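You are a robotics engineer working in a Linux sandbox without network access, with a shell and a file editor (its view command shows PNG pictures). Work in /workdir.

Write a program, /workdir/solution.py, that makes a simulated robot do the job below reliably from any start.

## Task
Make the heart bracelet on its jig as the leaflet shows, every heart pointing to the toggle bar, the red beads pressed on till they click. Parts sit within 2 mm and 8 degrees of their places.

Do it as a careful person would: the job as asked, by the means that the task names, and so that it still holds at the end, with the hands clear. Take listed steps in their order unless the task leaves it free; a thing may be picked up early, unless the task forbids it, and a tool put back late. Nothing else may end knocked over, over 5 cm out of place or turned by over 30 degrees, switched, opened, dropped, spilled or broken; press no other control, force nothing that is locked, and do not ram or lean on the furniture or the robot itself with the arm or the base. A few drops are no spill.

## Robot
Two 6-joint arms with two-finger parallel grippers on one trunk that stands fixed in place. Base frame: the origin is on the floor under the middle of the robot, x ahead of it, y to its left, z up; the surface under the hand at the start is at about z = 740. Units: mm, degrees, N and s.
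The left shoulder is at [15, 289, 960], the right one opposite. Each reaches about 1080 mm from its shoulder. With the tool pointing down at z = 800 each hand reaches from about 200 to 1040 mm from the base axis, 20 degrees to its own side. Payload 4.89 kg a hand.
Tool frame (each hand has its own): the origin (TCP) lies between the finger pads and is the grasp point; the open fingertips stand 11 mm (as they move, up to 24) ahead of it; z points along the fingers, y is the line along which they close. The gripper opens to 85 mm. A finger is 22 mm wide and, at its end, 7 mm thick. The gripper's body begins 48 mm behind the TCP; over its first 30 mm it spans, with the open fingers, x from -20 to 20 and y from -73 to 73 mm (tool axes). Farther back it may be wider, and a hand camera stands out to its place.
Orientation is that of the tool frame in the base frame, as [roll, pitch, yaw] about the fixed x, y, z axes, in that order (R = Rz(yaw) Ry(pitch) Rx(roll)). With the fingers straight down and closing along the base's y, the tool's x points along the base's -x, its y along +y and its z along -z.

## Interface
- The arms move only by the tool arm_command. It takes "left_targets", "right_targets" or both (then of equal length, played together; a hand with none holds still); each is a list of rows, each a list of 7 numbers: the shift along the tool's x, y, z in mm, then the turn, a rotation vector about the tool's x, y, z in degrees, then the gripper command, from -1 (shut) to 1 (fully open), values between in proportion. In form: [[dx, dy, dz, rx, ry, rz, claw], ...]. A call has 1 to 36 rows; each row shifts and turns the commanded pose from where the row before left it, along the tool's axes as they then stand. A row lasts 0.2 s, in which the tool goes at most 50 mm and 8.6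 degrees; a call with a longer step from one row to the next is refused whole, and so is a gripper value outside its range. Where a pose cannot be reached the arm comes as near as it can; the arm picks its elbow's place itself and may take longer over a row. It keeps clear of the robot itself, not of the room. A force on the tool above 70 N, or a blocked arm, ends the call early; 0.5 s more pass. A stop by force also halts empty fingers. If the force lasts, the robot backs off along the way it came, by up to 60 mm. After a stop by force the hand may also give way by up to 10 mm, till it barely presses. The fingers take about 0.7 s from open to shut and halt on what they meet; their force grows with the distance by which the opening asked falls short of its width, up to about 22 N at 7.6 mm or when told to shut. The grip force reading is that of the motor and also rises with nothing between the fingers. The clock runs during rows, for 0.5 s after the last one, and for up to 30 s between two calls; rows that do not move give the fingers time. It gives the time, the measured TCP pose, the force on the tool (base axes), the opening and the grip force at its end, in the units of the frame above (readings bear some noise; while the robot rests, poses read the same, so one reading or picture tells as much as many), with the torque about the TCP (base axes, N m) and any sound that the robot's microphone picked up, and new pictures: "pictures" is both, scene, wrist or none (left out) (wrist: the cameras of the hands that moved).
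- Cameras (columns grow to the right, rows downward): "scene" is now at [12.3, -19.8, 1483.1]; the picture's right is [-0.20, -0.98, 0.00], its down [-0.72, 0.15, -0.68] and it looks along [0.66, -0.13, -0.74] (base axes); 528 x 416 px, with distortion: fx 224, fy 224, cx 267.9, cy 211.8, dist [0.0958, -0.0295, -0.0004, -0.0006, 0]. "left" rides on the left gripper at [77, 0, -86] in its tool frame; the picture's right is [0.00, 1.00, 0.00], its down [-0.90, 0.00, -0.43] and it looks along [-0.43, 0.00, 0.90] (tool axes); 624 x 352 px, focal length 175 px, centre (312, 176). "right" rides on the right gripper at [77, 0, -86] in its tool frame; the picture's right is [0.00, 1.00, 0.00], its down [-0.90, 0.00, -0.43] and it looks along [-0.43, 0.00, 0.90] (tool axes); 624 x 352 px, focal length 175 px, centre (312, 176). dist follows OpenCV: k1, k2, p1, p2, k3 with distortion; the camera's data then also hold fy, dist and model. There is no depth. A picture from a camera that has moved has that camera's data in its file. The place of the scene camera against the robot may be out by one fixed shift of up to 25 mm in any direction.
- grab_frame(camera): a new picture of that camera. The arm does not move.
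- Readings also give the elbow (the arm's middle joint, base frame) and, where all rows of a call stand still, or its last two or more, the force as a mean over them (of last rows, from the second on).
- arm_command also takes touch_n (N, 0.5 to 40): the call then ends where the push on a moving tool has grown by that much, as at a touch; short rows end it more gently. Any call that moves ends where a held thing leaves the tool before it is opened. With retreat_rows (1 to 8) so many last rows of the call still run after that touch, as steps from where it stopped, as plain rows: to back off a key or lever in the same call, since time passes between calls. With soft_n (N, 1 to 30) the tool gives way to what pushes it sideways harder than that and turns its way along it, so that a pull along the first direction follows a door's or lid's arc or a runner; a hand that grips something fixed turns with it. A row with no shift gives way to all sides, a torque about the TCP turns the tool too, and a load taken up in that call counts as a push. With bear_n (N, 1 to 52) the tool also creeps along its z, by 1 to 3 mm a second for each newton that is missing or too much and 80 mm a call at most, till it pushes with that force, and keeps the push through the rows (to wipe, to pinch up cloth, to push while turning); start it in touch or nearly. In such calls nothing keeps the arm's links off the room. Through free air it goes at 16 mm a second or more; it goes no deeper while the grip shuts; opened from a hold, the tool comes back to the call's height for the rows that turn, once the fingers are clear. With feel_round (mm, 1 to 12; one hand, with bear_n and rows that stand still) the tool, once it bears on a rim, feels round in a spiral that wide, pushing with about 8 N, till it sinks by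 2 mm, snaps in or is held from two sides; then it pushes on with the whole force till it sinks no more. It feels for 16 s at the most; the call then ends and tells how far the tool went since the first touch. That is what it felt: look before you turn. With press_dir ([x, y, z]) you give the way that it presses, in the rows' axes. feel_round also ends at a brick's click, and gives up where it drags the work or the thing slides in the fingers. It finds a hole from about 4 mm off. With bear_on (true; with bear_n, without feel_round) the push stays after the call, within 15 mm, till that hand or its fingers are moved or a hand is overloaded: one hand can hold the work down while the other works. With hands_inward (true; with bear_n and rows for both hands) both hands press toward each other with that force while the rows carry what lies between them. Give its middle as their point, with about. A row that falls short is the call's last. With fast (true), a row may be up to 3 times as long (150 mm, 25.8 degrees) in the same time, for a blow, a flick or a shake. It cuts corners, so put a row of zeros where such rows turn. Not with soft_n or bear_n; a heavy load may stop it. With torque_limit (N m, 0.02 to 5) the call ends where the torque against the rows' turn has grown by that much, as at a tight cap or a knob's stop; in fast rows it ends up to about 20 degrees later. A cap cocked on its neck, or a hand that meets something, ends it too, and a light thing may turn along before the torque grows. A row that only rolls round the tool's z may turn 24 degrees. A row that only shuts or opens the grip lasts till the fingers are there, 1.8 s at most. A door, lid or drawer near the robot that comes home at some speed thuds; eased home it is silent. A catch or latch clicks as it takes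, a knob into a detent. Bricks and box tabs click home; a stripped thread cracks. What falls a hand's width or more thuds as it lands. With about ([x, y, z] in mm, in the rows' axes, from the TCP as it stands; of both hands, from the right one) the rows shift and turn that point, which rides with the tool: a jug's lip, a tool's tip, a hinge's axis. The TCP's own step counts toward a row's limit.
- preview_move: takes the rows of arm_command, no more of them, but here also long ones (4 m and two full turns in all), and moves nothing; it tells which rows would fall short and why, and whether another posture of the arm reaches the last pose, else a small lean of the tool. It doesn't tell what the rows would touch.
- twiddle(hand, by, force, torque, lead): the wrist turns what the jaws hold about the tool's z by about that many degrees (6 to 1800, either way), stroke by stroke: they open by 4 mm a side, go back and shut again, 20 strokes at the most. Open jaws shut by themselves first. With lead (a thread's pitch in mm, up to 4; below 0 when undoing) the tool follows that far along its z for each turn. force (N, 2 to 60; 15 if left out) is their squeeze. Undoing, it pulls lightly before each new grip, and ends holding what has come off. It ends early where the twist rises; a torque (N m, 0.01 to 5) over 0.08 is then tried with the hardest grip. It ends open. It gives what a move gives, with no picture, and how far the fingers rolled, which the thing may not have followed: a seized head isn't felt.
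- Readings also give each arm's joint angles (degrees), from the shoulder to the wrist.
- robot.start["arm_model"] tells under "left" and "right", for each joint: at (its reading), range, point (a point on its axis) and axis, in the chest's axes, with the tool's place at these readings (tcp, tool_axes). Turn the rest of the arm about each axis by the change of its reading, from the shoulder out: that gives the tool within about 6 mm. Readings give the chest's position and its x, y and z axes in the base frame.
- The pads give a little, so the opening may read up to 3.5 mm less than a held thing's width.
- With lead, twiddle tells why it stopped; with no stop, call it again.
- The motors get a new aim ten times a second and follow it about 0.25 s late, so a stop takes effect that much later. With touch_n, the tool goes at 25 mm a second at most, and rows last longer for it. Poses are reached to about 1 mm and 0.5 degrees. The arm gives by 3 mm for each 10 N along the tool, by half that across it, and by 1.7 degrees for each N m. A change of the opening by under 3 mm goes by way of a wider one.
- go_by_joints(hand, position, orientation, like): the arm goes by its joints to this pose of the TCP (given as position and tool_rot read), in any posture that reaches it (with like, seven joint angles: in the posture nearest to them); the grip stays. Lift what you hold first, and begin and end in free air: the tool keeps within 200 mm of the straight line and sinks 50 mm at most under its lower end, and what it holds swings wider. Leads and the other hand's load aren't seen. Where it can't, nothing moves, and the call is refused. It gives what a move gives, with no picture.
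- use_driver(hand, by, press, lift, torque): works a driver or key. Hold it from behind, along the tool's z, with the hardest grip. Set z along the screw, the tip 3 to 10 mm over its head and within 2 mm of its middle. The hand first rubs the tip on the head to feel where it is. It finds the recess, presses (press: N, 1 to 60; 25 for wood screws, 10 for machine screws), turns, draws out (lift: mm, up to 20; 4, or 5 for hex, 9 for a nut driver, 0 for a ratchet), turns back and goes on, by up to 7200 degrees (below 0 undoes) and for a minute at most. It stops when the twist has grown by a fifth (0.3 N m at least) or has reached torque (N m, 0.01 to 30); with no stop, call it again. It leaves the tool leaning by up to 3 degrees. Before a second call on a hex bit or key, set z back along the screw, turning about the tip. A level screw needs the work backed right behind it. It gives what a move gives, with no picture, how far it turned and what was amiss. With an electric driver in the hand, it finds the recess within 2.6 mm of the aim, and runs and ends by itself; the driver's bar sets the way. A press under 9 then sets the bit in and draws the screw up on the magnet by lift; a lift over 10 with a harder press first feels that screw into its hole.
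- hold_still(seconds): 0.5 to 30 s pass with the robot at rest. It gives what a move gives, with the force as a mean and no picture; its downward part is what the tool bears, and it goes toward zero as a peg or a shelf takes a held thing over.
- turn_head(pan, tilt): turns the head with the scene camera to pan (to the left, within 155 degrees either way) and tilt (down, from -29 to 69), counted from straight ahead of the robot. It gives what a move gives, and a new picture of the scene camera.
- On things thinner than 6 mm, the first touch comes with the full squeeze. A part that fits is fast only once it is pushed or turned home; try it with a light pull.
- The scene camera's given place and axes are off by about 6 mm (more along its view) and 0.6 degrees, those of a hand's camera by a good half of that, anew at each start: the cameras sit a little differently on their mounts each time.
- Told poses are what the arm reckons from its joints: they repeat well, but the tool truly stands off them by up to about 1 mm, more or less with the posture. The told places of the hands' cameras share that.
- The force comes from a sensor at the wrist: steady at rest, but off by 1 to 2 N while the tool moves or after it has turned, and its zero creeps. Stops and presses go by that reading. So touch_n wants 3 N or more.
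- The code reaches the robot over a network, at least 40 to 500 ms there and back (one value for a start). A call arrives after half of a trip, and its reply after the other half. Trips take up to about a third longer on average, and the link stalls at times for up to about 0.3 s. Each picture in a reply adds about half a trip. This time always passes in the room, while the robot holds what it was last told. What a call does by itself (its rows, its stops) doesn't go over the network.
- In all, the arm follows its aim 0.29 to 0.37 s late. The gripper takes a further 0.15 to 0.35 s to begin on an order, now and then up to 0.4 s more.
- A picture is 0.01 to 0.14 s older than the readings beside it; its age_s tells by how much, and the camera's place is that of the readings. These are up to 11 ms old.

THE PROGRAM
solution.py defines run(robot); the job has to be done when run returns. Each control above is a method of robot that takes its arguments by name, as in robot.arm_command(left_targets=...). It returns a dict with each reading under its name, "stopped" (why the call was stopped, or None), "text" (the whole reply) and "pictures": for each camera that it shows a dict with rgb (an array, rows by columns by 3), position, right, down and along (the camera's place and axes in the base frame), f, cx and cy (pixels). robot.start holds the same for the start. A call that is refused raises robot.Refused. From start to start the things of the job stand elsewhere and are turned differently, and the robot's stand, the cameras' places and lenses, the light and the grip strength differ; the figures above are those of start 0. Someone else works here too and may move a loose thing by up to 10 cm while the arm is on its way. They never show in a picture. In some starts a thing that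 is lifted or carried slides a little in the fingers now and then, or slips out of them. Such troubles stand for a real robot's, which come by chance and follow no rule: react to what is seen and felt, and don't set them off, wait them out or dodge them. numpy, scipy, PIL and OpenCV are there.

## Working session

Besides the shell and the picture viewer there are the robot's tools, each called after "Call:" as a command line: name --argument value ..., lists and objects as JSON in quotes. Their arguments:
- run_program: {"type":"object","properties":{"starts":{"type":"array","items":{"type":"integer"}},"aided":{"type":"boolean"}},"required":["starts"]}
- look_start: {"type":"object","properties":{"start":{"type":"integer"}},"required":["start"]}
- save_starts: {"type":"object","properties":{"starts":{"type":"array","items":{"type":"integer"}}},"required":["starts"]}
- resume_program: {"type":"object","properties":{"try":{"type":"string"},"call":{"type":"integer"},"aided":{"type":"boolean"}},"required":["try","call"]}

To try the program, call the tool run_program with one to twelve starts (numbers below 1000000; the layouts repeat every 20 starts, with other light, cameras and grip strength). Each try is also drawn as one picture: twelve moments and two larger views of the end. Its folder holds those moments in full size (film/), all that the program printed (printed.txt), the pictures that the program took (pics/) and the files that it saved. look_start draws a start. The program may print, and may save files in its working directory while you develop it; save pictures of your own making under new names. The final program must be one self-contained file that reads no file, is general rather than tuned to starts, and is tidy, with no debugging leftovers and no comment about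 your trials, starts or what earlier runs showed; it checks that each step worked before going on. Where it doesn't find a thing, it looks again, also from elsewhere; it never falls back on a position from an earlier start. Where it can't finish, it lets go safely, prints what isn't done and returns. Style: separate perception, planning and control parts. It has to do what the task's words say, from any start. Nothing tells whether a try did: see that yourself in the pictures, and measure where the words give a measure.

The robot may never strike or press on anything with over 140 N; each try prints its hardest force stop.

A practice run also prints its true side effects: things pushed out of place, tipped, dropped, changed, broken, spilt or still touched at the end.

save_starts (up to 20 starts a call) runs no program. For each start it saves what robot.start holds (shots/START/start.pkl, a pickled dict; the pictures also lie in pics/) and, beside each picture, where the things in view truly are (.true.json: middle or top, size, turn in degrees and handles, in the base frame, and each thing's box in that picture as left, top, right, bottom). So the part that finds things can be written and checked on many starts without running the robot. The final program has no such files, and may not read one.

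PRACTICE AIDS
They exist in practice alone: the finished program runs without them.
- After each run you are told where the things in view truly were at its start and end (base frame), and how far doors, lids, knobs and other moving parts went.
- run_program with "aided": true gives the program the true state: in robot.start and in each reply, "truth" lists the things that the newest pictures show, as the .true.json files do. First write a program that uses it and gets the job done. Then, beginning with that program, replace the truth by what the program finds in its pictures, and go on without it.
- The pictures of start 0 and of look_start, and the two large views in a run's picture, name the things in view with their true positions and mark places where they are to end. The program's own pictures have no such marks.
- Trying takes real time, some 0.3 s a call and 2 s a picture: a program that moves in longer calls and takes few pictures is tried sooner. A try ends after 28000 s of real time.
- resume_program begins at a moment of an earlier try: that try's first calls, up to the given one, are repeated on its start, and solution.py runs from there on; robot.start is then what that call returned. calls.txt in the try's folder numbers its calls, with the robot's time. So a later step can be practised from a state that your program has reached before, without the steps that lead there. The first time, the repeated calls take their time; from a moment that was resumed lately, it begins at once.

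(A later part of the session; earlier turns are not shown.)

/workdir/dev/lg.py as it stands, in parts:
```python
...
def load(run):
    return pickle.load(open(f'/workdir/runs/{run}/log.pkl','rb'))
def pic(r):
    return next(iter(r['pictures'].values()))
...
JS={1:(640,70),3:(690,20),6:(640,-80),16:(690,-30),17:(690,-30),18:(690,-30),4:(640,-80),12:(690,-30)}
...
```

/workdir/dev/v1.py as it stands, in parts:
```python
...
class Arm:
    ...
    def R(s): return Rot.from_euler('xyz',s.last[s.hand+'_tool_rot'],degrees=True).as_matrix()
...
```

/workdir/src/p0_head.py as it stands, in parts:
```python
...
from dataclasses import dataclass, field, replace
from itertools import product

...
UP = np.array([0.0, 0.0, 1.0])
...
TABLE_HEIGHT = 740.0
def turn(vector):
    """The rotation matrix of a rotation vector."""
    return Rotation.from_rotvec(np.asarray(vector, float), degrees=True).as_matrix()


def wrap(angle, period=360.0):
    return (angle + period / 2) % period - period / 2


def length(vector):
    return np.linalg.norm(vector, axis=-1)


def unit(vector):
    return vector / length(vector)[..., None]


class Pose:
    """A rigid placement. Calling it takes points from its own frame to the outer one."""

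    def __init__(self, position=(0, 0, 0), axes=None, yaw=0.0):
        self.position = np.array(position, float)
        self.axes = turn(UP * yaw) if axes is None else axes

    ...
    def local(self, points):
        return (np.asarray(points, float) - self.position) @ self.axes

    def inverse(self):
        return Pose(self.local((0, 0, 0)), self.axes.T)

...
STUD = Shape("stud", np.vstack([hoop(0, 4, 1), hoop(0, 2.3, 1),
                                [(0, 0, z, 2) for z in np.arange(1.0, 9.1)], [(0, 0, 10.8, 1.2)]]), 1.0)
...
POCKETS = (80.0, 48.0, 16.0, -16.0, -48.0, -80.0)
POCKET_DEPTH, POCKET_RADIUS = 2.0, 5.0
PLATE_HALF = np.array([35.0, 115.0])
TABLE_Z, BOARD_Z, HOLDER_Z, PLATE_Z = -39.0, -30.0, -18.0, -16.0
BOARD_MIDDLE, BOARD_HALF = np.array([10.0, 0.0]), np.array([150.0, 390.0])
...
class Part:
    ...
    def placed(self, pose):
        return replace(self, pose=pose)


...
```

```bash
cd /workdir; sed -i 's/^from itertools import product/from functools import cached_property\nfrom itertools import product/' src/p0_head.py; cat > src/p1_perception.py <<'E'
# ======================================================================================
# Perception
# ======================================================================================

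# Colours as (log red/green, log blue/green), grey being (0, 0).
BOARD_TINT = np.array([-0.13, 0.20])
METAL_TINTS = {"silver": (0.0, -0.03), "gold": (0.17, -0.44), "copper": (0.38, -0.26)}
CLEAR_ROWS = 182            # the gripper never shows above this row of a hand camera's picture
POCKET_SEEN_AT = -1.6       # the height at which a pocket's light floor seems to lie
NO_CORRECTION = np.zeros(6)


class View:
    """A picture with its camera and the colour maps that the finders work on."""

    def __init__(self, picture, correction=NO_CORRECTION):
        axes = Rotation.from_matrix(np.stack([picture[k] for k in ("right", "down", "along")], 1)).as_matrix()
        self.pose = Pose(picture["position"], axes) @ Pose(correction[:3], turn(correction[3:]))
        self.focal = np.array([picture["f"], picture.get("fy", picture["f"])], float)
        self.centre = np.array([picture["cx"], picture["cy"]]) - 0.5
        self.radial = picture.get("dist", (0, 0))[:2]
        self.rgb = picture["rgb"]

    def project(self, points):
        seen = self.pose.local(points)
        flat = seen[..., :2] / np.maximum(seen[..., 2:], 1.0)
        square = np.minimum((flat ** 2).sum(-1, keepdims=True), 3.0)
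        return self.centre + self.focal * flat * (1 + self.radial[0] * square + self.radial[1] * square ** 2)

    def rays(self, pixels):
        flat = (pixels - self.centre) / self.focal
        return unit(np.c_[flat, np.ones(len(flat))] @ self.pose.axes.T)

    def shows(self, points, rows=CLEAR_ROWS):
        pixels = self.project(points)
        return ((pixels > 1) & (pixels < (self.rgb.shape[1] - 2, rows))).all(-1)

    def sample(self, image, points):
        pixels = self.project(points)
        return map_coordinates(image, [pixels[..., 1], pixels[..., 0]], order=3, mode="nearest")

    def from_above(self, image, frame, half, step):
        """The image laid out on the xy plane of `frame` (rows along x), and the points that it shows."""
        x, y = (np.arange(-round(h / step), round(h / step) + 1) * step for h in half)
        points = frame(np.stack([*np.meshgrid(x, y, indexing="ij"), np.zeros((len(x), len(y)))], -1))
        pixels = self.project(points).astype(np.float32)
        return cv2.remap(image, pixels[..., 0], pixels[..., 1], cv2.INTER_LINEAR), points

    @cached_property
    def logs(self):
        return np.log(self.rgb.astype(np.float32) + 8)

    @cached_property
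    def tint(self):
        """Each pixel's colour, with the camera's cast taken out by the blue of the board."""
        tint = self.logs[..., ::2] - self.logs[..., 1:2]
        smooth = cv2.blur(tint, (7, 7))[:CLEAR_ROWS:3, ::3].reshape(-1, 2)
        low, high = np.percentile(smooth[:, 1], (72, 92))
        board = np.median(smooth[(smooth[:, 1] >= low) & (smooth[:, 1] <= high)], axis=0)
        return (tint - board + BOARD_TINT).astype(np.float32)

    @cached_property
    def blue(self):
        return np.clip((self.tint[..., 1] - self.tint[..., 0]) / 0.3, 0, 1)

    @cached_property
    def red(self):
        return np.clip((self.tint[..., 0] - 0.3) / 0.6, 0, 1) * np.clip(self.tint[..., 1] / 0.15 + 2, 0, 1)

    @cached_property
    def warm(self):
        """Gold and copper."""
        return np.clip((self.tint[..., 0] - self.tint[..., 1] - 0.08) / 0.6, 0, 1) * (1 - self.red)

    @cached_property
    def wire(self):
        """Thin and bright, or warm."""
        disc = cv2.getStructuringElement(cv2.MORPH_ELLIPSE, (9, 9))
        ridge = cv2.morphologyEx(self.logs[..., 0], cv2.MORPH_TOPHAT, disc)
        return np.clip(np.clip(ridge - 0.1, 0, 1) + 0.6 * self.warm, 0, 1) * (1 - self.red)

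    def map_of(self, shape):
        return self.wire if shape.is_link else self.warm if shape is STUD else self.red


def match_turned(image, draw, angles):
    """For each place in the image the best match of a centred pattern, and the angle of that match."""
    best, turned = np.full(image.shape, -1.0), np.zeros(image.shape)
    for angle in angles:
        pattern = draw(angle).astype(np.float32)
        pad = len(pattern) // 2
        match = cv2.matchTemplate(np.pad(image, pad), pattern, cv2.TM_CCOEFF_NORMED)
        turned[match > best] = angle
        best = np.maximum(best, match)
    return best, turned


def square_grid(reach, step, angle):
    """A square grid round the origin, in the axes of a thing that is turned by `angle`."""
    line = np.arange(-round(reach / step), round(reach / step) + 1) * step
    return np.stack(np.meshgrid(line, line, indexing="ij"), -1) @ turn(UP * angle)[:2, :2]


def find_rectangle(image, points, half, rim, step, angles):
    """The rectangle that stands out most from a rim round it: its pose and the contrast, up to 1."""
    best = (None, 0.0)
    for angle in angles:
        beyond = (np.abs(square_grid(length(half) + 1.5 * rim, step, angle)) - half).max(-1)
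        inner, outer = beyond <= 0, (beyond > 0) & (beyond <= rim)
        kernel = (inner / inner.sum() - outer / outer.sum()).astype(np.float32)
        contrast = cv2.filter2D(image, -1, kernel, borderType=cv2.BORDER_CONSTANT)
        if contrast.max() > best[1]:
            best = Pose(points[np.unravel_index(contrast.argmax(), contrast.shape)], yaw=angle), contrast.max()
    return best


def find_board(view):
    """The jig's rough pose from the blue board in the head camera's picture, or None."""
    blue = cv2.blur(view.logs[..., 2] - view.logs[..., 1], (3, 3))
    blue = np.clip((blue - np.median(blue) - 0.1) / 0.1, 0, 1)
    table = Pose((650, 0, TABLE_HEIGHT + BOARD_Z - TABLE_Z))
    image, points = view.from_above(blue, table, (550, 1000), 10)
    board, contrast = find_rectangle(image, points, BOARD_HALF, 50, 10, range(-90, 90, 5))
    return board @ Pose((*-BOARD_MIDDLE, -BOARD_Z)) if contrast > 0.3 else None


def find_plate(view, near):
    """The jig's pose from its metal plate on the blue board, seen from well above, or None."""
    image, points = view.from_above(view.blue, near @ Pose(UP * PLATE_Z), (200, 300), 2)
    image = np.where(view.shows(points), 0.5 - image, 0).astype(np.float32)
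    plate, contrast = find_rectangle(image, points, PLATE_HALF, 14, 2, near.yaw + np.arange(-40, 41, 2))
    return fit_plate(view, plate @ Pose(-UP * PLATE_Z), search=12) if contrast > 0.55 else None


def fit_plate(view, jig, search=4.0):
    """The jig's pose from those upper edges of its plate that face away from the camera, or None."""
    eye = jig.local(view.pose.position)
    spots, outward = [], []
    for axis, sign in product((0, 1), (-1, 1)):
        if sign * eye[axis] < PLATE_HALF[axis]:
            for along in np.arange(-PLATE_HALF[1 - axis] + 5, PLATE_HALF[1 - axis] - 4, 2.0):
                spots.append((*np.roll((sign * PLATE_HALF[axis], along), axis), PLATE_Z))
                outward.append(sign * np.eye(3)[axis])
    spots, outward = np.array(spots), np.array(outward)
    design = np.c_[outward[:, :2], np.cross(spots, outward)[:, 2] * np.radians(1)]
    metal = view.logs[..., 0] - 0.5 * view.blue
    for reach in (search, 2.5):
        steps = np.arange(-reach, reach, 0.1)
        profiles = view.sample(metal, jig(spots[:, None] + outward[:, None] * steps[:, None]))
        fall = -gaussian_filter1d(profiles, 6, axis=1, order=1, mode="nearest") * 10
        usable = (fall.max(1) > 0.12) & view.shows(jig(spots), len(view.rgb) - 2)
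        if usable.sum() < 30:
            return None
        rows, offsets = design[usable], steps[fall.argmax(1)][usable]
        change = np.zeros(3)
        for scale in (3.0, 1.0, 0.3):
            change = least_squares(lambda c: np.r_[rows @ c - offsets, 0.05 * c], change, loss="cauchy", f_scale=scale).x
        jig = jig @ Pose((*change[:2], 0), yaw=change[2])
    agreeing = np.abs(rows @ change - offsets) < 0.5
    return jig if agreeing.sum() >= 30 else None


def find_pocket(view, guess, search):
    """The pixel at the middle of the empty pocket near a point, or None."""
    grey = view.rgb.astype(np.float32).mean(2)
    image, points = view.from_above(grey, Pose(guess), (search + 7, search + 7), 0.25)
    pattern = (length(square_grid(7, 0.25, 0)) < POCKET_RADIUS).astype(np.float32)
    match = cv2.matchTemplate(image, pattern, cv2.TM_CCOEFF_NORMED)
    if match.max() < 0.75:
        return None
    middle = points[tuple(np.array(np.unravel_index(match.argmax(), match.shape)) + len(pattern) // 2)]
    angles = np.linspace(0, 2 * np.pi, 32, endpoint=False)
    spokes = np.c_[np.cos(angles), np.sin(angles), 0 * angles]
    radii = np.arange(POCKET_RADIUS - 2, POCKET_RADIUS + 2, 0.1)
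    ellipse = np.c_[spokes[:, :2], np.ones(32), np.cos(2 * angles), np.sin(2 * angles)]
    for _ in range(2):
        star = middle + spokes[:, None] * radii[:, None]
        if not view.shows(star, len(grey) - 2).all():
            return None
        fall = -gaussian_filter1d(view.sample(grey, star), 2.5, axis=1, order=1, mode="nearest")
        weight = np.clip(fall - 0.5 * fall.max(1, keepdims=True), 0, None)
        rim = (weight * radii).sum(1) / (weight.sum(1) + 1e-9)
        terms = np.linalg.lstsq(ellipse, rim, rcond=None)[0]
        middle = middle + (*terms[:2], 0)
    return view.project(middle) if np.std(ellipse @ terms - rim) < 0.2 else None


def calibrate(pictures, rough):
    """A hand camera's correction and the jig's pose from pictures of the empty pockets, or None.

    The height of `rough` is taken as given.
    """
    pockets = np.array([(0, y, POCKET_SEEN_AT) for y in POCKETS])
    spread = np.array([4, 4, 4, 0.35, 0.35, 0.35, 30, 30, 0.1, 10])

    def jig_of(state):
        return rough @ Pose((*state[6:8], 0), turn((state[8], 0, state[9])))

    def misses(state):
        seen = [View(picture, state[:6]).project(jig_of(state)(pockets)) for picture in pictures]
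        return np.array([seen[shot][pocket] - pixel for (shot, pocket), pixel in found.items()])

    state, found = np.zeros(10), {}
    for shot, picture in enumerate(pictures):
        view = View(picture, state[:6])
        for pocket, guess in enumerate(jig_of(state)(pockets)):
            pixel = find_pocket(view, guess, search=13)
            if pixel is not None:
                found[shot, pocket] = pixel
        if found:
            state = least_squares(lambda s: np.r_[misses(s).ravel() / 0.15, s / spread], state, loss="soft_l1").x
    if len(found) < 3 * len(pictures) or np.median(length(misses(state))) > 0.4:
        return None
    return state[:6], jig_of(state)


def silhouette(view, balls, margin):
    """The pixels in and round a shape's outline.

    For each: its ray, how far that passes from the shape, the nearest ball and the way from the ray to it.
    """
    middles = view.project(balls[:, :3])
    pad = 1.5 * (balls[:, 3].max() + margin) * view.focal[0] / view.pose.local(balls[0, :3])[2]
    low = np.maximum(middles.min(0) - pad, 0).astype(int)
    high = np.minimum(middles.max(0) + pad, view.rgb.shape[1::-1]).astype(int)
    pixels = np.stack(np.meshgrid(np.arange(low[0], high[0]), np.arange(low[1], high[1])), -1).reshape(-1, 2)
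    rays, centres = view.rays(pixels), balls[:, :3] - view.pose.position
    along = rays @ centres.T
    gaps = np.sqrt(np.maximum((centres ** 2).sum(1) - along ** 2, 1e-9)) - balls[:, 3]
    near = gaps.min(1, initial=np.inf) < margin
    pixels, rays, along, gaps = pixels[near], rays[near], along[near], gaps[near]
    nearest, each = gaps.argmin(1), np.arange(len(gaps))
    across = centres[nearest] - rays * along[each, nearest][:, None]
    return pixels, rays, gaps[each, nearest], balls[nearest, :3], across / (length(across)[:, None] + 1e-9)


FLAT = (10, 10, 0, 0, 0, 30)            # how freely a fit may shift along and turn about x, y, z
UPRIGHT = (10, 10, 10, 0, 0, 30)
FREE = (10, 10, 10, 15, 15, 30)


def fit_part(views, part, freedom, blurs=(1.2, 0.6, 0.0, 0.0), hidden=None):
    """Move a part till its outline lies best on the pictures. Its score tells how well, up to 1.

    `hidden(view, pixels, rays)` marks pixels in which something else may be in the way.
    """
    pose, freedom, score = part.pose, np.array(freedom, float), 0.0
    for blur in blurs:
        images = [view.map_of(part.shape) for view in views]
        images = [cv2.GaussianBlur(image, (0, 0), blur) for image in images] if blur else images
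        for _ in range(3):
            slopes, errors, matches = [], [], []
            for view, image in zip(views, images):
                soft = 0.6 * np.hypot(0.8, blur) * length(pose.position - view.pose.position) / view.focal[0]
                pixels, rays, gaps, balls, ways = silhouette(view, part.placed(pose).balls, 1.6 + 2 * soft)
                shown = ~hidden(view, pixels, rays) if hidden else pixels[:, 1] < CLEAR_ROWS
                if shown.sum() < 30:
                    continue
                pixels, gaps, balls, ways = pixels[shown], gaps[shown], balls[shown], ways[shown]
                cover, seen = 1 / (1 + np.exp(gaps / soft)), image[pixels[:, 1], pixels[:, 0]]
                gain, floor = np.polyfit(cover, seen, 1)
                matches.append((gain * cover.std() / (seen.std() + 0.02), len(seen)))
                if gain < 0.05:
                    continue
                error = (seen - floor) / gain - cover
                trust = 1 / np.sqrt(1 + (error / 0.35) ** 2)
                motion = np.c_[ways, np.cross(balls - pose.position, ways) * np.radians(1)]
                slopes.append((-cover * (1 - cover) / soft * trust)[:, None] * motion * freedom)
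                errors.append(error * trust)
            if not slopes:
                return replace(part, score=0.0)
            slopes, errors = np.vstack(slopes), np.concatenate(errors)
            step = freedom * np.linalg.solve(slopes.T @ slopes + 2 * np.eye(6), slopes.T @ errors)
            pose = Pose(pose.position + step[:3], turn(step[3:]) @ pose.axes)
            score = np.average([match for match, _ in matches], weights=[count for _, count in matches])
    return replace(part, pose=pose, score=score)


E
cat > dev/build.sh <<'E'
#!/bin/bash
# build.sh [tail]  -> solution.py ; also dev/sol.py for offline imports
cd /workdir; cat src/p*.py > dev/sol.py; cp dev/sol.py /tmp/solution_new.py
if [ -n "$1" ]; then for t in "$@"; do [ "$t" != final ] && cat dev/$t >> /tmp/solution_new.py; done; cp /tmp/solution_new.py solution.py; fi
E
chmod +x dev/build.sh; dev/build.sh
cat > dev/t1.py <<'E'
import sys,pickle,time,json; sys.path.insert(0,'dev')
from sol import *
import lg
JJ={0:(790,-130),7:(790,-130),1:(640,70),2:(790,-80),3:(690,20),4:(640,-80),6:(640,-80),10:(790,70),14:(790,70),11:(740,-130),15:(740,-130)}
for k in(5,8,9,13):JJ[k]=(740,-80)
for k in(12,16,17,18,19):JJ[k]=(690,-30)
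if __name__=='__main__':
  import sol
  fr=sol.find_rectangle
  def fr2(*a):
    r=fr(*a);print(' c=%.2f'%r[1],end=' ');return r
  sol.find_rectangle=fr2
  for s in range(20):
    st=pickle.load(open(f'shots/{s}/start.pkl','rb'));t=time.time()
    j=find_board(View(st['pictures']['scene']))
    print(s,None if j is None else (j.position-(*JJ[s],779),round(j.yaw,1)),'%.2f'%(time.time()-t))
  for s in [1,3,6,16,17,18]:
    D=dict(lg.load(f'011_start{s}'))
    for h in ['left','right']:
        t=time.time()
        j=find_plate(View(lg.pic(D['survey_'+h])),Pose((JJ[s][0]+20,JJ[s][1]-20,779),yaw=3))
        c=calibrate([lg.pic(r) for k,r in D.items() if k.startswith('cal_'+h)],j)
        print(s,h,j.position-(*JJ[s],779),round(j.yaw,2),'| cal',c[0],c[1].position-(*JJ[s],779),round(c[1].yaw,2),'%.2f'%(time.time()-t))
E
python dev/t1.py
```

```text
 c=0.74 0 (array([20., 10.,  0.]), np.float64(0.0)) 0.09
 c=0.71 1 (array([10., 10.,  0.]), np.float64(0.0)) 0.08
 c=0.77 2 (array([10.,  0.,  0.]), np.float64(0.0)) 0.08
 c=0.72 3 (array([10.,  0.,  0.]), np.float64(0.0)) 0.08
 c=0.78 4 (array([10.,  0.,  0.]), np.float64(0.0)) 0.09
 c=0.80 5 (array([30.,  0.,  0.]), np.float64(0.0)) 0.08
 c=0.78 6 (array([20.,  0.,  0.]), np.float64(0.0)) 0.08
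 c=0.78 7 (array([20.,  0.,  0.]), np.float64(0.0)) 0.08
 c=0.78 8 (array([ 20., -10.,   0.]), np.float64(0.0)) 0.08
 c=0.79 9 (array([30.,  0.,  0.]), np.float64(0.0)) 0.08
 c=0.80 10 (array([ 30., -10.,   0.]), np.float64(0.0)) 0.08
 c=0.77 11 (array([10.,  0.,  0.]), np.float64(0.0)) 0.09
 c=0.75 12 (array([10.,  0.,  0.]), np.float64(0.0)) 0.09
 c=0.78 13 (array([30.,  0.,  0.]), np.float64(0.0)) 0.08
 c=0.72 14 (array([ 20., -10.,   0.]), np.float64(0.0)) 0.09
 c=0.72 15 (array([  0., -10.,   0.]), np.float64(0.0)) 0.08
 c=0.76 16 (array([20.,  0.,  0.]), np.float64(0.0)) 0.08
 c=0.79 17 (array([20.,  0.,  0.]), np.float64(0.0)) 0.08
 c=0.78 18 (array([20.,  0.,  0.]), np.float64(0.0)) 0.08
 c=0.78 19 (array([10.,  0.,  0.]), np.float64(0.0)) 0.08
 c=0.88 1 left [-0.5   3.59  0.  ] 0.52 | cal [ 1.37  0.49 -4.11  0.09  0.17 -0.02] [0.24 0.6  0.  ] 0.24 1.10
 c=0.84 1 right [1.74 0.3  0.  ] -0.11 | cal [-2.23 -1.79 -1.29 -0.08  0.11 -0.12] [ 0.36 -0.14  0.  ] 0.05 1.02
 c=0.86 3 left [-3.16 -2.25  0.  ] 0.4 | cal [ 1.63  1.93  2.5  -0.    0.02  0.25] [-0.22 -0.18  0.  ] -0.05 1.03
 c=0.86 3 right [1.13 1.48 0.  ] -0.13 | cal [-1.78 -0.58  0.61  0.17  0.13 -0.41] [-0.6   0.12  0.  ] 0.09 1.01
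 c=0.81 6 left [0.64 0.57 0.  ] 0.56 | cal [ 0.16  1.71 -2.43 -0.09  0.    0.37] [1.52 0.56 0.  ] 0.16 0.99
 c=0.75 6 right [ 0.52 -2.83  0.  ] 0.17 | cal [ 0.99 -1.63 -3.23 -0.09 -0.24  0.17] [0.31 0.13 0.  ] -0.11 1.05
 c=0.71 16 left [  7.78 -12.8    0.  ] 0.54 | cal [ 4.49 -5.6   7.16  0.22 -0.22  0.27] [-0.07 -0.2   0.  ] 0.07 1.17
 c=0.87 16 right [-3.41 -9.47  0.  ] 0.5 | cal [ 1.48  3.17 -6.38  0.27 -0.01  0.38] [-0.17  0.47  0.  ] 0.05 1.11
 c=0.87 17 left [-2.21 -5.29  0.  ] -0.08 | cal [ 4.43  1.11  2.66  0.11  0.07 -0.21] [ 0.01 -0.62  0.  ] -0.02 1.02
 c=0.87 17 right [-1.55 -6.85  0.  ] -0.17 | cal [ 2.59  1.76 -0.1   0.18  0.21  0.  ] [ 0.31 -0.21  0.  ] -0.02 1.04
 c=0.78 18 left [ 0.84 -7.58  0.  ] 0.1 | cal [-1.36 -0.61  8.91  0.24  0.19 -0.35] [0.3  0.39 0.  ] 0.18 1.05
 c=0.82 18 right [ 2.   -2.36  0.  ] 0.02 | cal [ 3.92 -0.15  2.57  0.49  0.33  0.03] [-0.12  0.48  0.  ] 0.04 1.02
```

```bash
cd /workdir; cat > dev/ds.py <<'E'
import sys,pickle,time,json; sys.path.insert(0,'dev')
from sol import *
import lg
np.set_printoptions(precision=2, suppress=True, linewidth=200)
def data011(s):
    L=lg.load(f'011_start{s}');D={k:r for k,r in L if k!='calib'};z={r[0]:r[2]+1 for k,r in L if k=='calib'};cal={}
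    for h in z: cal[h]=calibrate([lg.pic(r) for k,r in D.items() if k.startswith('cal_'+h)],Pose((*lg.JS[s],z[h])))
    V={}
    for k,r in D.items():
        if k=='start': continue
        h=next(iter(r['pictures']));v=View(r['pictures'][h],cal[h][0]);v.jig=cal[h][1];v.r=r;v.h=h
        v.tool=Pose(r[h+'_position'],Rotation.from_euler('xyz',r[h+'_tool_rot'],degrees=True).as_matrix());v.opening=r[h+'_opening'];V[k]=v
    return V
SRC={'gold1':(HEART,25,285),'silver':(HEART,25,165),'gold2':(HEART,-55,195),'cop1':(HEART,25,225),'cop2':(HEART,-55,255),'ring':(RING,-55,315),'bar':(BAR,-53,135)}
E
cat > dev/t2.py <<'E'
from ds import *
import collections
P=collections.defaultdict(list);R=collections.defaultdict(list)
for s in [1,6,16,17,18]:
    V=data011(s)
    for k,v in V.items():
        if k.startswith('bead') and k[4]>'0' or k=='done': continue
        j=fit_plate(v,v.jig@Pose((1,-1,0),yaw=.3))
        key=k.split('_')[-1] if not k.startswith('cal') else 'cal'
        key=('L ' if v.h=='left' else 'R ')+key
        P[key].append([np.nan]*3 if j is None else [*v.jig.local(j.position)[:2],j.yaw-v.jig.yaw])
    for k,(sh,x,y) in SRC.items():
        v=V[k+'_src'];t=time.time()
        p=fit_part([v],Part(sh,'',v.jig@Pose((x+1.5,y-1,-16.9),yaw=5)),FLAT)
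        R[k].append([*(v.jig.local(p.pose.position)-(x,y,-16.9))[:2],p.pose.yaw,p.score,time.time()-t])
        g=V[k+'_grip']
        p=fit_part([g],p,FLAT,hidden=lambda v,px,r:px[:,0]<0)
        R[k+'_grip'].append([*(v.jig.local(p.pose.position)-(x,y,-16.9))[:2],p.pose.yaw,p.score,g.tool.local(p.pose.position)[1]])
    for k in range(6):
        v=V[f'stud{k}_src']
        if s==16 and k in(1,2): continue
        X=(-55,-160-36*k,-19);p=fit_part([v],Part(STUD,'',v.jig@Pose(np.add(X,(1,1,0)))),FLAT)
        R['stud'].append([*(v.jig.local(p.pose.position)-X)[:2],p.score])
        v=V[f'stud{k}_after'];X=(0,80-32*k,-1);p=fit_part([v],Part(STUD,'',v.jig@Pose(np.add(X,(1,1,0)))),FLAT,hidden=lambda v,px,r:px[:,0]<0)
        R['studset'].append([*(v.jig.local(p.pose.position)-X)[:2],p.score])
        if k<3 and s!=16:
            v=V[f'bead{k}_src'];X=(25,-160-36*k,-13);p=fit_part([v],Part(BEAD,'',v.jig@Pose(np.add(X,(1,1,0)))),FLAT)
            R['bead'].append([*(v.jig.local(p.pose.position)-X)[:2],p.score])
for k,v in P.items():
    v=np.array(v);print(k,len(v),'fail',np.isnan(v[:,0]).sum(),'med',np.nanmedian(v,0),'sd',np.nanstd(v,0),'max',np.nanmax(np.abs(v),0))
for k,v in R.items(): print(k,np.mean(v,0),np.std(v,0))
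E
python dev/t2.py 2>&1 | grep -v Warn
```

```text
L left 5 fail 0 med [-0.32  0.71  0.16] sd [0.52 0.85 0.12] max [1.   1.96 0.32]
L cal 30 fail 0 med [0.09 0.13 0.01] sd [0.32 0.59 0.11] max [0.99 1.18 0.21]
R right 5 fail 0 med [-0.56 -0.5  -0.06] sd [0.18 0.76 0.09] max [0.86 1.49 0.18]
R cal 30 fail 0 med [ 0.12 -0.24  0.03] sd [0.4  0.62 0.1 ] max [1.13 1.34 0.25]
R src 35 fail 0 med [-0.67 -1.01  0.05] sd [0.56 0.67 0.21] max [1.78 2.72 0.57]
R grip 35 fail 3 med [-0.61 -1.01 -0.03] sd [0.71 1.33 0.21] max [2.43 3.87 0.52]
R hover 35 fail 0 med [-0.55 -0.19 -0.05] sd [0.41 0.5  0.11] max [1.35 1.69 0.4 ]
R after 35 fail 0 med [-0.53 -0.12 -0.06] sd [0.45 0.38 0.12] max [1.23 1.02 0.29]
L src 35 fail 0 med [-0.07 -1.   -0.04] sd [0.72 1.19 0.18] max [1.97 2.91 0.35]
L grip 35 fail 14 med [-0.52 -1.01 -0.06] sd [0.69 0.   0.21] max [1.82 1.02 0.47]
L hover 35 fail 0 med [ 0.1  -0.79  0.07] sd [0.55 0.77 0.4 ] max [1.96 2.23 1.26]
L after 35 fail 0 med [-0.   -0.44  0.07] sd [0.26 0.6  0.16] max [0.68 1.35 0.47]
L links 5 fail 0 med [-0.5   0.76 -0.07] sd [0.18 0.69 0.07] max [0.64 0.98 0.17]
gold1 [ 0.85 -0.08  0.7   0.78  0.05] [0.52 0.09 0.29 0.04 0.02]
gold1_grip [1.24 0.26 0.34 0.74 0.23] [0.4  0.15 0.34 0.03 0.53]
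silver [ 0.45 -0.15  0.58  0.84  0.05] [0.34 0.16 0.19 0.02 0.01]
silver_grip [1.01 0.12 0.98 0.79 0.29] [0.3  0.39 0.32 0.01 0.41]
gold2 [0.58 0.03 0.48 0.79 0.04] [0.36 0.13 0.24 0.03 0.01]
gold2_grip [0.97 0.54 0.56 0.74 0.28] [0.29 0.52 0.59 0.04 0.51]
cop1 [ 0.63 -0.13  0.27  0.82  0.05] [0.32 0.05 0.3  0.03 0.01]
cop1_grip [1.03 0.18 0.61 0.77 0.19] [0.35 0.55 0.26 0.02 0.38]
cop2 [0.79 0.   0.19 0.8  0.05] [0.35 0.16 0.34 0.03 0.01]
cop2_grip [1.15 0.34 0.33 0.77 0.16] [0.48 0.73 0.46 0.02 0.59]
ring [0.63 0.1  0.86 0.76 0.02] [0.53 0.17 0.98 0.04 0.  ]
ring_grip [ 1.22  0.48 -0.61  0.74  0.26] [0.61 0.53 1.12 0.03 0.7 ]
bar [ 0.52  0.11 -0.16  0.85  0.02] [0.27 0.21 0.43 0.03 0.  ]
bar_grip [ 1.04  0.53 -0.63  0.76  0.2 ] [0.45 0.35 0.71 0.02 0.52]
stud [-0.11 -0.11  0.89] [0.31 0.26 0.03]
studset [0.32 0.22 0.86] [0.3  0.29 0.03]
bead [-0.48 -0.13  0.9 ] [0.24 0.31 0.01]
```

```bash
cd /workdir; cat > dev/t3.py <<'E'
from ds import *
import collections,sol
R=collections.defaultdict(list)
DST=dict(zip(['gold1','silver','gold2','cop1','cop2','ring','bar'],LEAFLET[6:13]))
none=lambda v,px,r:px[:,0]<0
for s in [1,6,16,17,18]:
    V=data011(s)
    for k,(sh,x,y) in SRC.items():
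        if (s,k) in[(16,'cop2'),(18,'ring')]: continue
        v=V[k+'_after'];tgt=v.jig@DST[k].pose
        p=fit_part([v],DST[k].placed(tgt),FLAT,hidden=none)
        d=(p.pose.position-tgt.position)@v.tool.axes
        R['after '+k].append([*d[:2],wrap(p.pose.yaw-tgt.yaw),p.score])
        p=fit_part([V[k+'_src'],V[k+'_grip']],Part(sh,'',v.jig@Pose((x,y,-16.9))),UPRIGHT,hidden=none)
        R['z src+grip'].append([v.jig.local(p.pose.position)[2]+16.9])
        p=fit_part([V[k+'_src'],V['survey_left']],Part(sh,'',v.jig@Pose((x,y,-16.9))),UPRIGHT,hidden=none)
        R['z src+survey'].append([v.jig.local(p.pose.position)[2]+16.9])
        g=V[k+'_grip'];p=fit_part([g],Part(sh,'',Pose((*(v.jig((x,y,0))[:2]),v.jig.position[2]-16.9))),FLAT,hidden=none)
        inhand=g.tool.inverse()@p.pose;h=V[k+'_hover']
        q=fit_part([h],p.placed(h.tool@inhand),FLAT,hidden=none)
        R['hover-grip '+k].append([*(h.tool.local(q.pose.position)-inhand.position)[:2],wrap(q.pose.yaw-(h.tool@inhand).yaw),q.score])
        nm=DST[k].colour if sh is HEART else sh.name
        tr=min([t for t in h.r['truth'] if nm in t['name']],key=lambda t:length(t['centre']-h.tool.position))
        true=np.array(tr['centre'])-(*lg.JS[s],779)
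        R['held vs truth'].append((v.jig.local((h.tool@inhand).position)-true)@h.tool.axes)
    # neighbours seen from several source views
    for k,(sh,x,y) in list(SRC.items())[3:]:
        vs=[V[j+'_src'] for j in list(SRC)[:3] if V[j+'_src'].shows(v.jig((x,y,-17))) and abs(SRC[j][2]-y)<130]
        if len(vs)>1:
            p=fit_part(vs,Part(sh,'',v.jig@Pose((x,y,-16.9))),FREE);R['z multi '+k].append([v.jig.local(p.pose.position)[2]+16.9,p.pose.tilt,p.score])
    for k in range(2,6):
        vs=[V[f'stud{j}_src'] for j in(k-2,k)];X=(-55,-160-36*k,-19);j=vs[0].jig
        p=fit_part(vs,Part(STUD,'',j@Pose(X)),FREE);R['stud multi'].append([*(j.local(p.pose.position)-X),p.pose.tilt,p.score])
        if s!=16 and k==2:
          vs=[V[f'bead{j}_src'] for j in(k-2,k)];X=(25,-160-36*k,-13)
          p=fit_part(vs,Part(BEAD,'',j@Pose(X)),FREE);R['bead multi'].append([*(j.local(p.pose.position)-X),p.pose.tilt,p.score])
for k,v in sorted(R.items()): print(k,len(v),np.mean(v,0),np.std(v,0))
E
python dev/t3.py 2>&1 | grep -v Warn
```

```text
after bar 5 [-0.37 -0.06  0.75  0.72] [0.55 0.32 0.24 0.02]
after cop1 5 [-0.29 -0.32  0.17  0.62] [0.56 0.25 0.39 0.05]
after cop2 4 [-0.08 -0.3   0.52  0.6 ] [0.56 0.23 0.21 0.05]
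after gold1 5 [-0.08 -0.67 -0.06  0.69] [0.6  0.31 0.15 0.04]
after gold2 5 [ 0.09 -0.1   0.29  0.67] [0.43 0.27 0.24 0.04]
after ring 4 [-0.47  0.45 -1.01  0.62] [0.52 0.43 1.18 0.03]
after silver 5 [-0.21 -0.15  0.09  0.61] [0.59 0.29 0.51 0.05]
bead multi 4 [-0.34 -0.1  -0.61 14.65  0.9 ] [0.27 0.34 0.19 1.79 0.01]
held vs truth 33 [-0.71  0.4  -0.03] [0.53 0.67 0.33]
hover-grip bar 5 [ 0.29 -0.29 -0.27  0.54] [0.7  0.45 0.97 0.03]
hover-grip cop1 5 [ 0.34 -0.32 -0.31  0.61] [0.56 0.33 0.55 0.05]
hover-grip cop2 4 [ 0.35 -0.39 -0.06  0.66] [0.47 0.31 0.7  0.04]
hover-grip gold1 5 [ 0.34 -0.29 -0.    0.71] [0.79 0.8  0.2  0.05]
hover-grip gold2 5 [ 0.46 -0.24 -0.2   0.7 ] [0.56 0.58 0.72 0.05]
hover-grip ring 4 [-0.16  0.29  0.39  0.49] [0.32 0.39 2.55 0.03]
hover-grip silver 5 [ 0.28 -0.33 -0.87  0.56] [0.34 0.43 0.49 0.06]
stud multi 20 [-0.16 -0.14  0.43  4.67  0.9 ] [0.29 0.29 0.39 1.56 0.02]
z multi bar 5 [-0.02  1.88  0.86] [0.25 0.99 0.02]
z multi cop1 5 [0.1  0.78 0.82] [0.15 0.33 0.03]
z multi cop2 5 [0.34 0.7  0.82] [0.18 0.29 0.01]
z multi ring 5 [-0.25  2.01  0.81] [0.21 0.8  0.02]
z src+grip 33 [0.85] [0.48]
z src+survey 33 [-0.06] [0.67]
```

```bash
cd /workdir; cat > dev/t4.py <<'E'
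from ds import *
import collections,sol
DST=dict(zip(['gold1','silver','gold2','cop1','cop2','ring','bar'],LEAFLET[6:13]))
none=lambda v,px,r:px[:,0]<0
VV={s:data011(s) for s in [1,6,16,17,18]}
disc = cv2.getStructuringElement(cv2.MORPH_ELLIPSE, (9, 9))
def th(im): return cv2.morphologyEx(im, cv2.MORPH_TOPHAT, disc)
def w(v): return v.tint[...,0]-v.tint[...,1]
F={'cur':lambda v:v.wire,
 'warm.6':lambda v:v.warm,
 'warm.35':lambda v:np.clip((w(v)-.05)/.35,0,1),
 'thw':lambda v:np.clip((th(w(v))-.05)/.6,0,1),
 'th.5':lambda v:np.clip((th(v.logs[...,0])-.08)/.5,0,1),
 'th.5+w':lambda v:np.clip((th(v.logs[...,0])-.08)/.7+np.clip(w(v)-.05,0,1)/.5,0,1),
 'max':lambda v:np.clip(np.maximum((th(v.logs[...,0])-.1)/.9,(w(v)-.05)/.4),0,1)}
for name,f in F.items():
  cache={}
  View.map_of=lambda v,sh:cache.setdefault(id(v),None) if cache.get(id(v)) is not None else cache.__setitem__(id(v),f(v).astype(np.float32)) or cache[id(v)]
  R=collections.defaultdict(list)
  for s,V in VV.items():
    for k,(sh,x,y) in SRC.items():
        if (s,k) in[(16,'cop2'),(18,'ring')]: continue
        cl='silver' if k=='silver' else 'heart' if sh is HEART else 'toggle'
        if cl=='silver' and 'warm' in name: continue
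        v=V[k+'_after'];tgt=v.jig@DST[k].pose
        a=fit_part([v],DST[k].placed(tgt),FLAT,hidden=none)
        g=V[k+'_grip'];p=fit_part([g],Part(sh,'',Pose((*(v.jig((x,y,0))[:2]),v.jig.position[2]-16.9))),FLAT,hidden=none)
        inhand=g.tool.inverse()@p.pose;h=V[k+'_hover']
        q=fit_part([h],p.placed(h.tool@inhand),FLAT,hidden=none)
        nm=DST[k].colour if sh is HEART else sh.name
        tr=min([t for t in h.r['truth'] if nm in t['name']],key=lambda t:length(t['centre']-h.tool.position))
        true=np.array(tr['centre'])-(*lg.JS[s],779)
        R[cl].append([*((a.pose.position-tgt.position)@v.tool.axes)[:2],a.score,*(h.tool.local(q.pose.position)-inhand.position)[:2],wrap(q.pose.yaw-(h.tool@inhand).yaw),q.score,*((v.jig.local((h.tool@inhand).position)-true)@h.tool.axes)[:2],p.score,inhand.position[1],wrap(p.pose.yaw-g.tool.yaw+180)])
  for k,v in sorted(R.items()):
      m,sd=np.mean(v,0),np.std(v,0);o=lambda i:f'{m[i]:5.2f}±{sd[i]:.2f}'
      print(f'{name:8s}{k:7s} after {o(0)} {o(1)} s{m[2]:.2f} | hov-grip {o(3)} {o(4)} {o(5)} s{m[6]:.2f} | truth {o(7)} {o(8)} s{m[9]:.2f} | y {o(10)} yaw {o(11)}')
E
python dev/t4.py 2>&1 | grep -v Warn
```

```text
cur     heart   after -0.09±0.56 -0.35±0.34 s0.65 | hov-grip  0.38±0.62 -0.30±0.56 -0.15±0.59 s0.67 | truth -0.65±0.52  0.45±0.49 s0.76 | y  0.26±0.48 yaw  0.40±0.47
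cur     silver  after -0.21±0.59 -0.15±0.29 s0.61 | hov-grip  0.28±0.34 -0.33±0.43 -0.87±0.49 s0.56 | truth -0.57±0.50  0.40±0.50 s0.79 | y  0.30±0.41 yaw  0.83±0.42
cur     toggle  after -0.41±0.54  0.17±0.45 s0.68 | hov-grip  0.09±0.61 -0.03±0.51  0.02±1.87 s0.52 | truth -0.91±0.50  0.29±0.99 s0.75 | y  0.09±0.51 yaw -0.43±0.82
warm.6  heart   after -0.20±0.57 -0.60±0.35 s0.53 | hov-grip  0.04±0.65 -0.41±0.57  1.09±0.97 s0.57 | truth -0.26±0.66  0.42±0.50 s0.61 | y  0.22±0.48 yaw -0.66±0.69
warm.6  toggle  after -0.23±0.79  0.24±1.13 s0.57 | hov-grip -0.14±0.69 -0.13±0.94 -0.10±4.31 s0.50 | truth -0.32±0.57  0.15±0.91 s0.64 | y -0.04±0.47 yaw -0.01±0.95
warm.35 heart   after -0.17±0.47 -0.58±0.36 s0.54 | hov-grip  0.18±0.62 -0.38±0.52  0.92±0.73 s0.56 | truth -0.46±0.55  0.41±0.49 s0.56 | y  0.22±0.47 yaw -0.29±0.63
warm.35 toggle  after -0.21±0.81  0.25±0.91 s0.52 | hov-grip -0.10±0.68  0.06±0.76  0.04±2.91 s0.46 | truth -0.54±0.52  0.15±0.92 s0.59 | y -0.05±0.46 yaw  0.14±0.81
thw     heart   after -0.43±0.57 -0.25±0.30 s0.28 | hov-grip -0.73±0.66  0.01±0.61  0.98±1.75 s0.44 | truth  0.65±0.66  0.10±0.55 s0.34 | y -0.10±0.56 yaw -0.64±1.27
thw     silver  after -0.04±0.08 -0.15±0.29 s0.03 | hov-grip  0.00±0.00  0.00±0.00  0.00±0.00 s0.00 | truth  0.28±0.82  0.20±0.43 s0.09 | y  0.09±0.23 yaw -0.00±0.12
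thw     toggle  after  0.03±0.87 -0.02±0.78 s0.51 | hov-grip -0.18±0.53  0.46±0.81  0.12±5.60 s0.42 | truth -0.12±0.78 -0.16±0.70 s0.39 | y -0.35±0.52 yaw -0.21±2.79
th.5    heart   after -0.12±0.54 -0.28±0.34 s0.61 | hov-grip  0.34±0.65 -0.25±0.56 -0.46±0.61 s0.59 | truth -0.72±0.54  0.44±0.48 s0.76 | y  0.24±0.48 yaw  0.64±0.42
th.5    silver  after -0.19±0.57 -0.13±0.30 s0.68 | hov-grip  0.22±0.35 -0.33±0.49 -0.97±0.35 s0.63 | truth -0.55±0.51  0.42±0.53 s0.72 | y  0.31±0.43 yaw  0.94±0.42
th.5    toggle  after -0.50±0.51  0.17±0.38 s0.66 | hov-grip -0.08±0.62 -0.09±0.66 -1.62±3.24 s0.40 | truth -0.99±0.54  0.33±1.03 s0.75 | y  0.14±0.55 yaw -0.53±0.70
th.5+w  heart   after -0.12±0.50 -0.49±0.34 s0.57 | hov-grip  0.17±0.59 -0.36±0.52  0.07±0.52 s0.59 | truth -0.46±0.52  0.42±0.48 s0.58 | y  0.22±0.47 yaw  0.21±0.40
th.5+w  silver  after -0.20±0.64 -0.22±0.27 s0.62 | hov-grip  0.23±0.37 -0.35±0.47 -0.91±0.35 s0.56 | truth -0.56±0.51  0.41±0.52 s0.74 | y  0.31±0.43 yaw  0.88±0.38
th.5+w  toggle  after -0.37±0.54  0.19±0.48 s0.57 | hov-grip -0.04±0.52 -0.04±0.48 -0.43±1.48 s0.46 | truth -0.61±0.53  0.18±0.98 s0.60 | y -0.02±0.52 yaw  0.09±0.78
max     heart   after -0.10±0.47 -0.58±0.36 s0.55 | hov-grip  0.20±0.62 -0.33±0.52  0.58±0.60 s0.57 | truth -0.45±0.53  0.40±0.48 s0.58 | y  0.20±0.47 yaw -0.03±0.46
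max     silver  after -0.27±0.61 -0.20±0.28 s0.55 | hov-grip  0.29±0.37 -0.32±0.44 -0.82±0.42 s0.49 | truth -0.56±0.50  0.40±0.50 s0.75 | y  0.29±0.42 yaw  0.83±0.43
max     toggle  after -0.40±0.53  0.17±0.61 s0.54 | hov-grip -0.11±0.60  0.05±0.51  0.47±2.37 s0.46 | truth -0.57±0.53  0.21±0.94 s0.61 | y  0.02±0.49 yaw -0.04±0.70
```

```bash
cd /workdir; cat > dev/t5.py <<'E'
from ds import *
none=lambda v,px,r:px[:,0]<0
for s in [1,6,16,17,18]:
    V=data011(s)
    rel=np.array([np.r_[(v.tool.inverse()@v.pose).position,Rotation.from_matrix((v.tool.inverse()@v.pose).axes).as_rotvec(degrees=True)] for v in V.values() if v.h=='left'])
    print(s,'cam in tool sd',rel.std(0))
    for k,(sh,x,y) in list(SRC.items())[:5]:
        g=V[k+'_grip'];p=fit_part([g],Part(sh,'',Pose((*(g.jig((x,y,0))[:2]),g.jig.position[2]-16.9))),FLAT,hidden=none)
        inhand=g.tool.inverse()@p.pose;h=V[k+'_hover']
        q=fit_part([h],p.placed(h.tool@inhand),FLAT,hidden=none)
        print('  ',k,'grip',inhand.position,'hover',h.tool.local(q.pose.position),'px',g.project(p.pose.position),h.project(q.pose.position),'age',lg.pic(g.r)['age_s'],lg.pic(h.r)['age_s'],g.opening,h.opening)
E
python dev/t5.py 2>&1 | grep -v Warn
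```

```text
1 cam in tool sd [0.37 0.41 0.16 0.03 0.03 0.03]
   gold1 grip [ 6.04  0.7  21.39] hover [ 5.48 -0.17 21.39] px [309.14 198.03] [309.22 197.7 ] age 0.021 0.03 28.8 28.8
   silver grip [ 5.43  0.76 21.49] hover [ 5.46 -0.08 21.49] px [309.13 198.66] [309.15 198.36] age 0.037 0.049 28.8 28.8
   gold2 grip [ 6.04  0.48 20.77] hover [ 5.55 -0.19 20.77] px [309.1 198.7] [309.15 198.44] age 0.029 0.038 28.8 28.8
   cop1 grip [ 5.81  0.41 21.38] hover [ 5.77 -0.29 21.38] px [309.1 198.4] [309.2  198.31] age 0.052 0.037 28.8 28.8
   cop2 grip [ 5.61  0.46 21.08] hover [ 5.44  0.02 21.08] px [309.12 198.73] [309.22 198.43] age 0.024 0.043 28.8 28.8
6 cam in tool sd [0.33 0.34 0.15 0.04 0.04 0.03]
   gold1 grip [ 6.41  0.09 21.39] hover [ 7.54 -0.48 21.39] px [311.44 195.19] [311.54 194.95] age 0.033 0.042 28.9 28.9
   silver grip [ 6.11  0.13 21.28] hover [ 7.05 -0.29 21.27] px [311.18 195.52] [311.58 195.02] age 0.034 0.048 28.9 28.9
   gold2 grip [ 6.34  0.4  20.97] hover [ 6.97 -0.38 20.97] px [311.65 196.06] [311.47 195.49] age 0.045 0.053 28.9 28.9
   cop1 grip [ 7.   -0.03 21.5 ] hover [ 7.77 -0.31 21.5 ] px [311.39 194.74] [311.6  194.49] age 0.045 0.04 28.9 28.9
   cop2 grip [ 5.78  0.15 21.71] hover [ 6.72 -0.36 21.71] px [311.5  195.79] [311.48 195.34] age 0.037 0.035 28.9 28.9
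16 cam in tool sd [0.26 0.33 0.18 0.05 0.03 0.03]
   gold1 grip [ 5.96 -0.37 21.3 ] hover [ 6.4   0.8  21.29] px [305.96 209.74] [306.1  209.25] age 0.026 0.022 28.9 28.9
   silver grip [ 5.54 -0.13 20.78] hover [ 5.72  0.21 20.78] px [305.86 210.59] [305.65 210.32] age 0.028 0.021 28.9 28.9
   gold2 grip [ 5.61 -0.24 20.88] hover [ 6.24  0.51 20.88] px [305.97 210.39] [305.98 209.79] age 0.028 0.024 28.9 28.9
   cop1 grip [ 6.62 -0.12 21.38] hover [ 6.76  0.03 21.38] px [305.93 208.99] [305.81 208.67] age 0.025 0.034 28.9 28.9
   cop2 grip [ 6.2  -0.6  21.17] hover [ 7.12  0.09 21.16] px [305.75 209.71] [305.16 208.59] age 0.038 0.024 28.9 28.9
17 cam in tool sd [0.43 0.29 0.16 0.08 0.05 0.03]
   gold1 grip [ 6.32 -0.24 20.81] hover [ 7.59 -0.33 20.81] px [304.9  197.89] [304.85 197.58] age 0.037 0.023 28.9 28.9
   silver grip [ 6.26 -0.09 20.5 ] hover [ 6.54 -0.12 20.5 ] px [304.87 198.9 ] [305.08 198.49] age 0.05 0.026 28.9 28.9
   gold2 grip [ 5.32 -0.31 20.99] hover [ 6.56 -0.24 20.99] px [304.99 199.  ] [304.87 198.57] age 0.045 0.022 28.9 28.9
   cop1 grip [ 5.5  -0.14 21.19] hover [ 6.69 -0.22 21.19] px [304.98 198.63] [304.86 198.37] age 0.048 0.025 28.9 28.9
   cop2 grip [ 5.99 -0.29 21.09] hover [ 6.67 -0.18 21.09] px [305.08 198.55] [305.15 198.33] age 0.042 0.028 28.9 28.9
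18 cam in tool sd [0.4  0.42 0.17 0.06 0.05 0.03]
   gold1 grip [ 5.81  0.98 20.09] hover [ 5.25 -0.1  20.08] px [312.82 204.66] [312.71 204.2 ] age 0.033 0.035 28.8 28.8
   silver grip [ 5.83  0.81 21.1 ] hover [ 5.82  0.13 21.1 ] px [312.6  203.56] [312.87 203.16] age 0.022 0.04 28.8 28.8
   gold2 grip [ 5.36  1.06 20.88] hover [ 5.64  0.48 20.88] px [312.98 204.2 ] [312.79 203.67] age 0.048 0.049 28.8 28.8
   cop1 grip [ 5.31  0.82 20.3 ] hover [ 4.95  0.15 20.29] px [312.83 204.9 ] [312.88 204.56] age 0.041 0.023 28.8 28.8
   cop2 grip [ 5.49  1.07 20.78] hover [ 5.44  0.33 20.78] px [312.81 204.43] [312.86 204.09] age 0.024 0.036 28.8 28.8
```

```bash
cd /workdir; cat > dev/t6.py <<'E'
from ds import *
for s in [6,17]:
    V=data011(s)
    for k,v in V.items():
        if v.h=='left' and (k.startswith(('cal','surv','gold1','ring','cop2'))):
            raw=View(lg.pic(v.r));rel=v.tool.inverse()@raw.pose
            print(s,f'{k:16s}',v.tool.position,round(wrap(v.tool.yaw+180)),rel.position,Rotation.from_matrix(rel.axes).as_rotvec(degrees=True))
print(lg.pic(v.r)['position'],lg.pic(v.r)['right'],lg.pic(v.r)['along'])
E
python dev/t6.py 2>&1 | grep -v Warn
```

```text
6 survey_left      [639.4  40.4 919.4] 0 [ 75.85  -0.25 -86.47] [-20.04 -19.94  88.32]
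6 cal_left_0_60    [700.5 -80.2 821.9] 0 [ 76.5    0.05 -86.4 ] [-20.   -20.02  88.31]
6 cal_left_0_0     [640.6 -79.9 822. ] 0 [ 76.15  -0.1  -86.43] [-20.01 -19.95  88.29]
6 cal_left_90_0    [639.8 -79.7 821.8] 90 [ 76.95  -0.7  -86.63] [-19.95 -19.95  88.35]
6 cal_left_90_50   [640.6 -29.7 822.2] 90 [ 76.6   -0.33 -86.2 ] [-19.98 -20.03  88.33]
6 cal_left_-90_50  [ 640.  -130.3  822. ] -90 [ 76.95   0.6  -86.46] [-19.99 -19.91  88.4 ]
6 cal_left_-90_0   [640.2 -80.1 822. ] -90 [ 76.85   0.4  -86.27] [-20.   -19.91  88.32]
6 gold1_src        [691.4 205.2 820. ] 0 [ 76.3   -0.11 -86.3 ] [-20.08 -19.98  88.31]
6 gold1_grip       [673.3 205.7 783.6] 0 [ 76.15  -0.11 -86.23] [-20.05 -19.97  88.29]
6 gold1_hover      [640.9  -7.9 814.4] 90 [ 77.    -0.59 -86.1 ] [-20.01 -20.02  88.34]
6 gold1_after      [641.1  -8.6 824.1] 90 [ 77.1   -0.82 -86.2 ] [-19.96 -20.01  88.34]
6 cop2_src         [612.2 175.7 821. ] 0 [ 76.65   0.05 -86.07] [-20.07 -19.99  88.33]
6 cop2_grip        [593.  176.  783.9] 0 [ 76.25   0.   -86.27] [-20.02 -20.    88.3 ]
6 cop2_hover       [ 641.2 -104.7  814.7] 90 [ 76.8   -0.33 -86.3 ] [-19.97 -20.04  88.36]
6 cop2_after       [ 641.4 -104.9  826.5] 90 [ 76.7   -0.33 -86.4 ] [-19.94 -20.04  88.36]
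6 ring_src         [612.1 235.3 820.8] 0 [ 76.25   0.23 -86.3 ] [-20.   -20.    88.36]
6 ring_grip        [582.8 235.4 783.5] 0 [ 76.25   0.13 -86.5 ] [-20.02 -19.96  88.34]
6 ring_hover       [641.5  12.8 814.4] -90 [ 76.7    0.55 -86.23] [-20.01 -19.95  88.33]
6 ring_after       [641.3  13.2 826.2] -90 [ 76.8    0.25 -86.33] [-20.01 -19.94  88.32]
17 survey_left      [690.5  89.3 919.6] 0 [ 76.25  -0.3  -86.27] [-19.96 -19.93  88.34]
17 cal_left_0_60    [749.7 -30.6 821.9] 0 [ 76.5  -0.6 -86.4] [-19.92 -19.87  88.36]
17 cal_left_0_0     [690.1 -30.3 822.1] 0 [ 76.5   -0.52 -86.7 ] [-19.99 -19.91  88.42]
17 cal_left_90_0    [689.8 -30.3 822. ] 90 [ 77.2   -0.35 -86.5 ] [-20.04 -19.92  88.43]
17 cal_left_90_50   [690.2  19.9 822.1] 90 [ 77.15  -0.18 -86.37] [-20.07 -20.    88.38]
17 cal_left_-90_50  [690.  -80.2 822.2] -90 [ 76.4    0.23 -86.3 ] [-19.94 -19.99  88.33]
17 cal_left_-90_0   [690.3 -30.3 822.3] -90 [ 76.4    0.52 -86.5 ] [-19.91 -20.11  88.33]
17 gold1_src        [739.8 254.2 820.4] 0 [ 76.2   -0.32 -86.14] [-19.96 -19.93  88.36]
17 gold1_grip       [722.1 254.5 783.4] 0 [ 76.25  -0.21 -86.77] [-19.9  -19.89  88.34]
17 gold1_hover      [690.4  40.4 813.9] 90 [ 77.35  -0.4  -86.17] [-20.1  -19.97  88.37]
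17 gold1_after      [690.4  40.5 823.8] 90 [ 77.45  -0.55 -86.36] [-20.13 -19.9   88.4 ]
17 cop2_src         [659.6 224.  820.7] 0 [ 76.35  -0.63 -86.13] [-20.   -19.92  88.35]
17 cop2_grip        [641.4 224.1 783.7] 0 [ 76.55  -0.4  -86.33] [-19.99 -19.91  88.42]
17 cop2_hover       [690.  -55.8 814.4] 90 [ 77.2   -0.42 -86.4 ] [-20.04 -19.92  88.39]
17 cop2_after       [690.1 -56.1 826.1] 90 [ 77.3   -0.32 -86.5 ] [-20.01 -19.93  88.4 ]
17 ring_src         [659.8 283.9 821.3] 0 [ 76.75  -0.6  -86.14] [-19.98 -19.9   88.39]
17 ring_grip        [630.  284.7 783.4] 0 [ 76.45  -0.41 -86.44] [-19.92 -19.92  88.39]
17 ring_hover       [690.3  63.3 814.5] -90 [ 76.25   0.5  -86.33] [-19.9  -20.03  88.38]
17 ring_after       [690.1  63.3 825.3] -90 [ 76.25   0.3  -86.53] [-19.85 -20.05  88.38]
[642.2 -23.9 916. ] [-0.02  1.   -0.1 ] [ 0.44 -0.08 -0.9 ]
```

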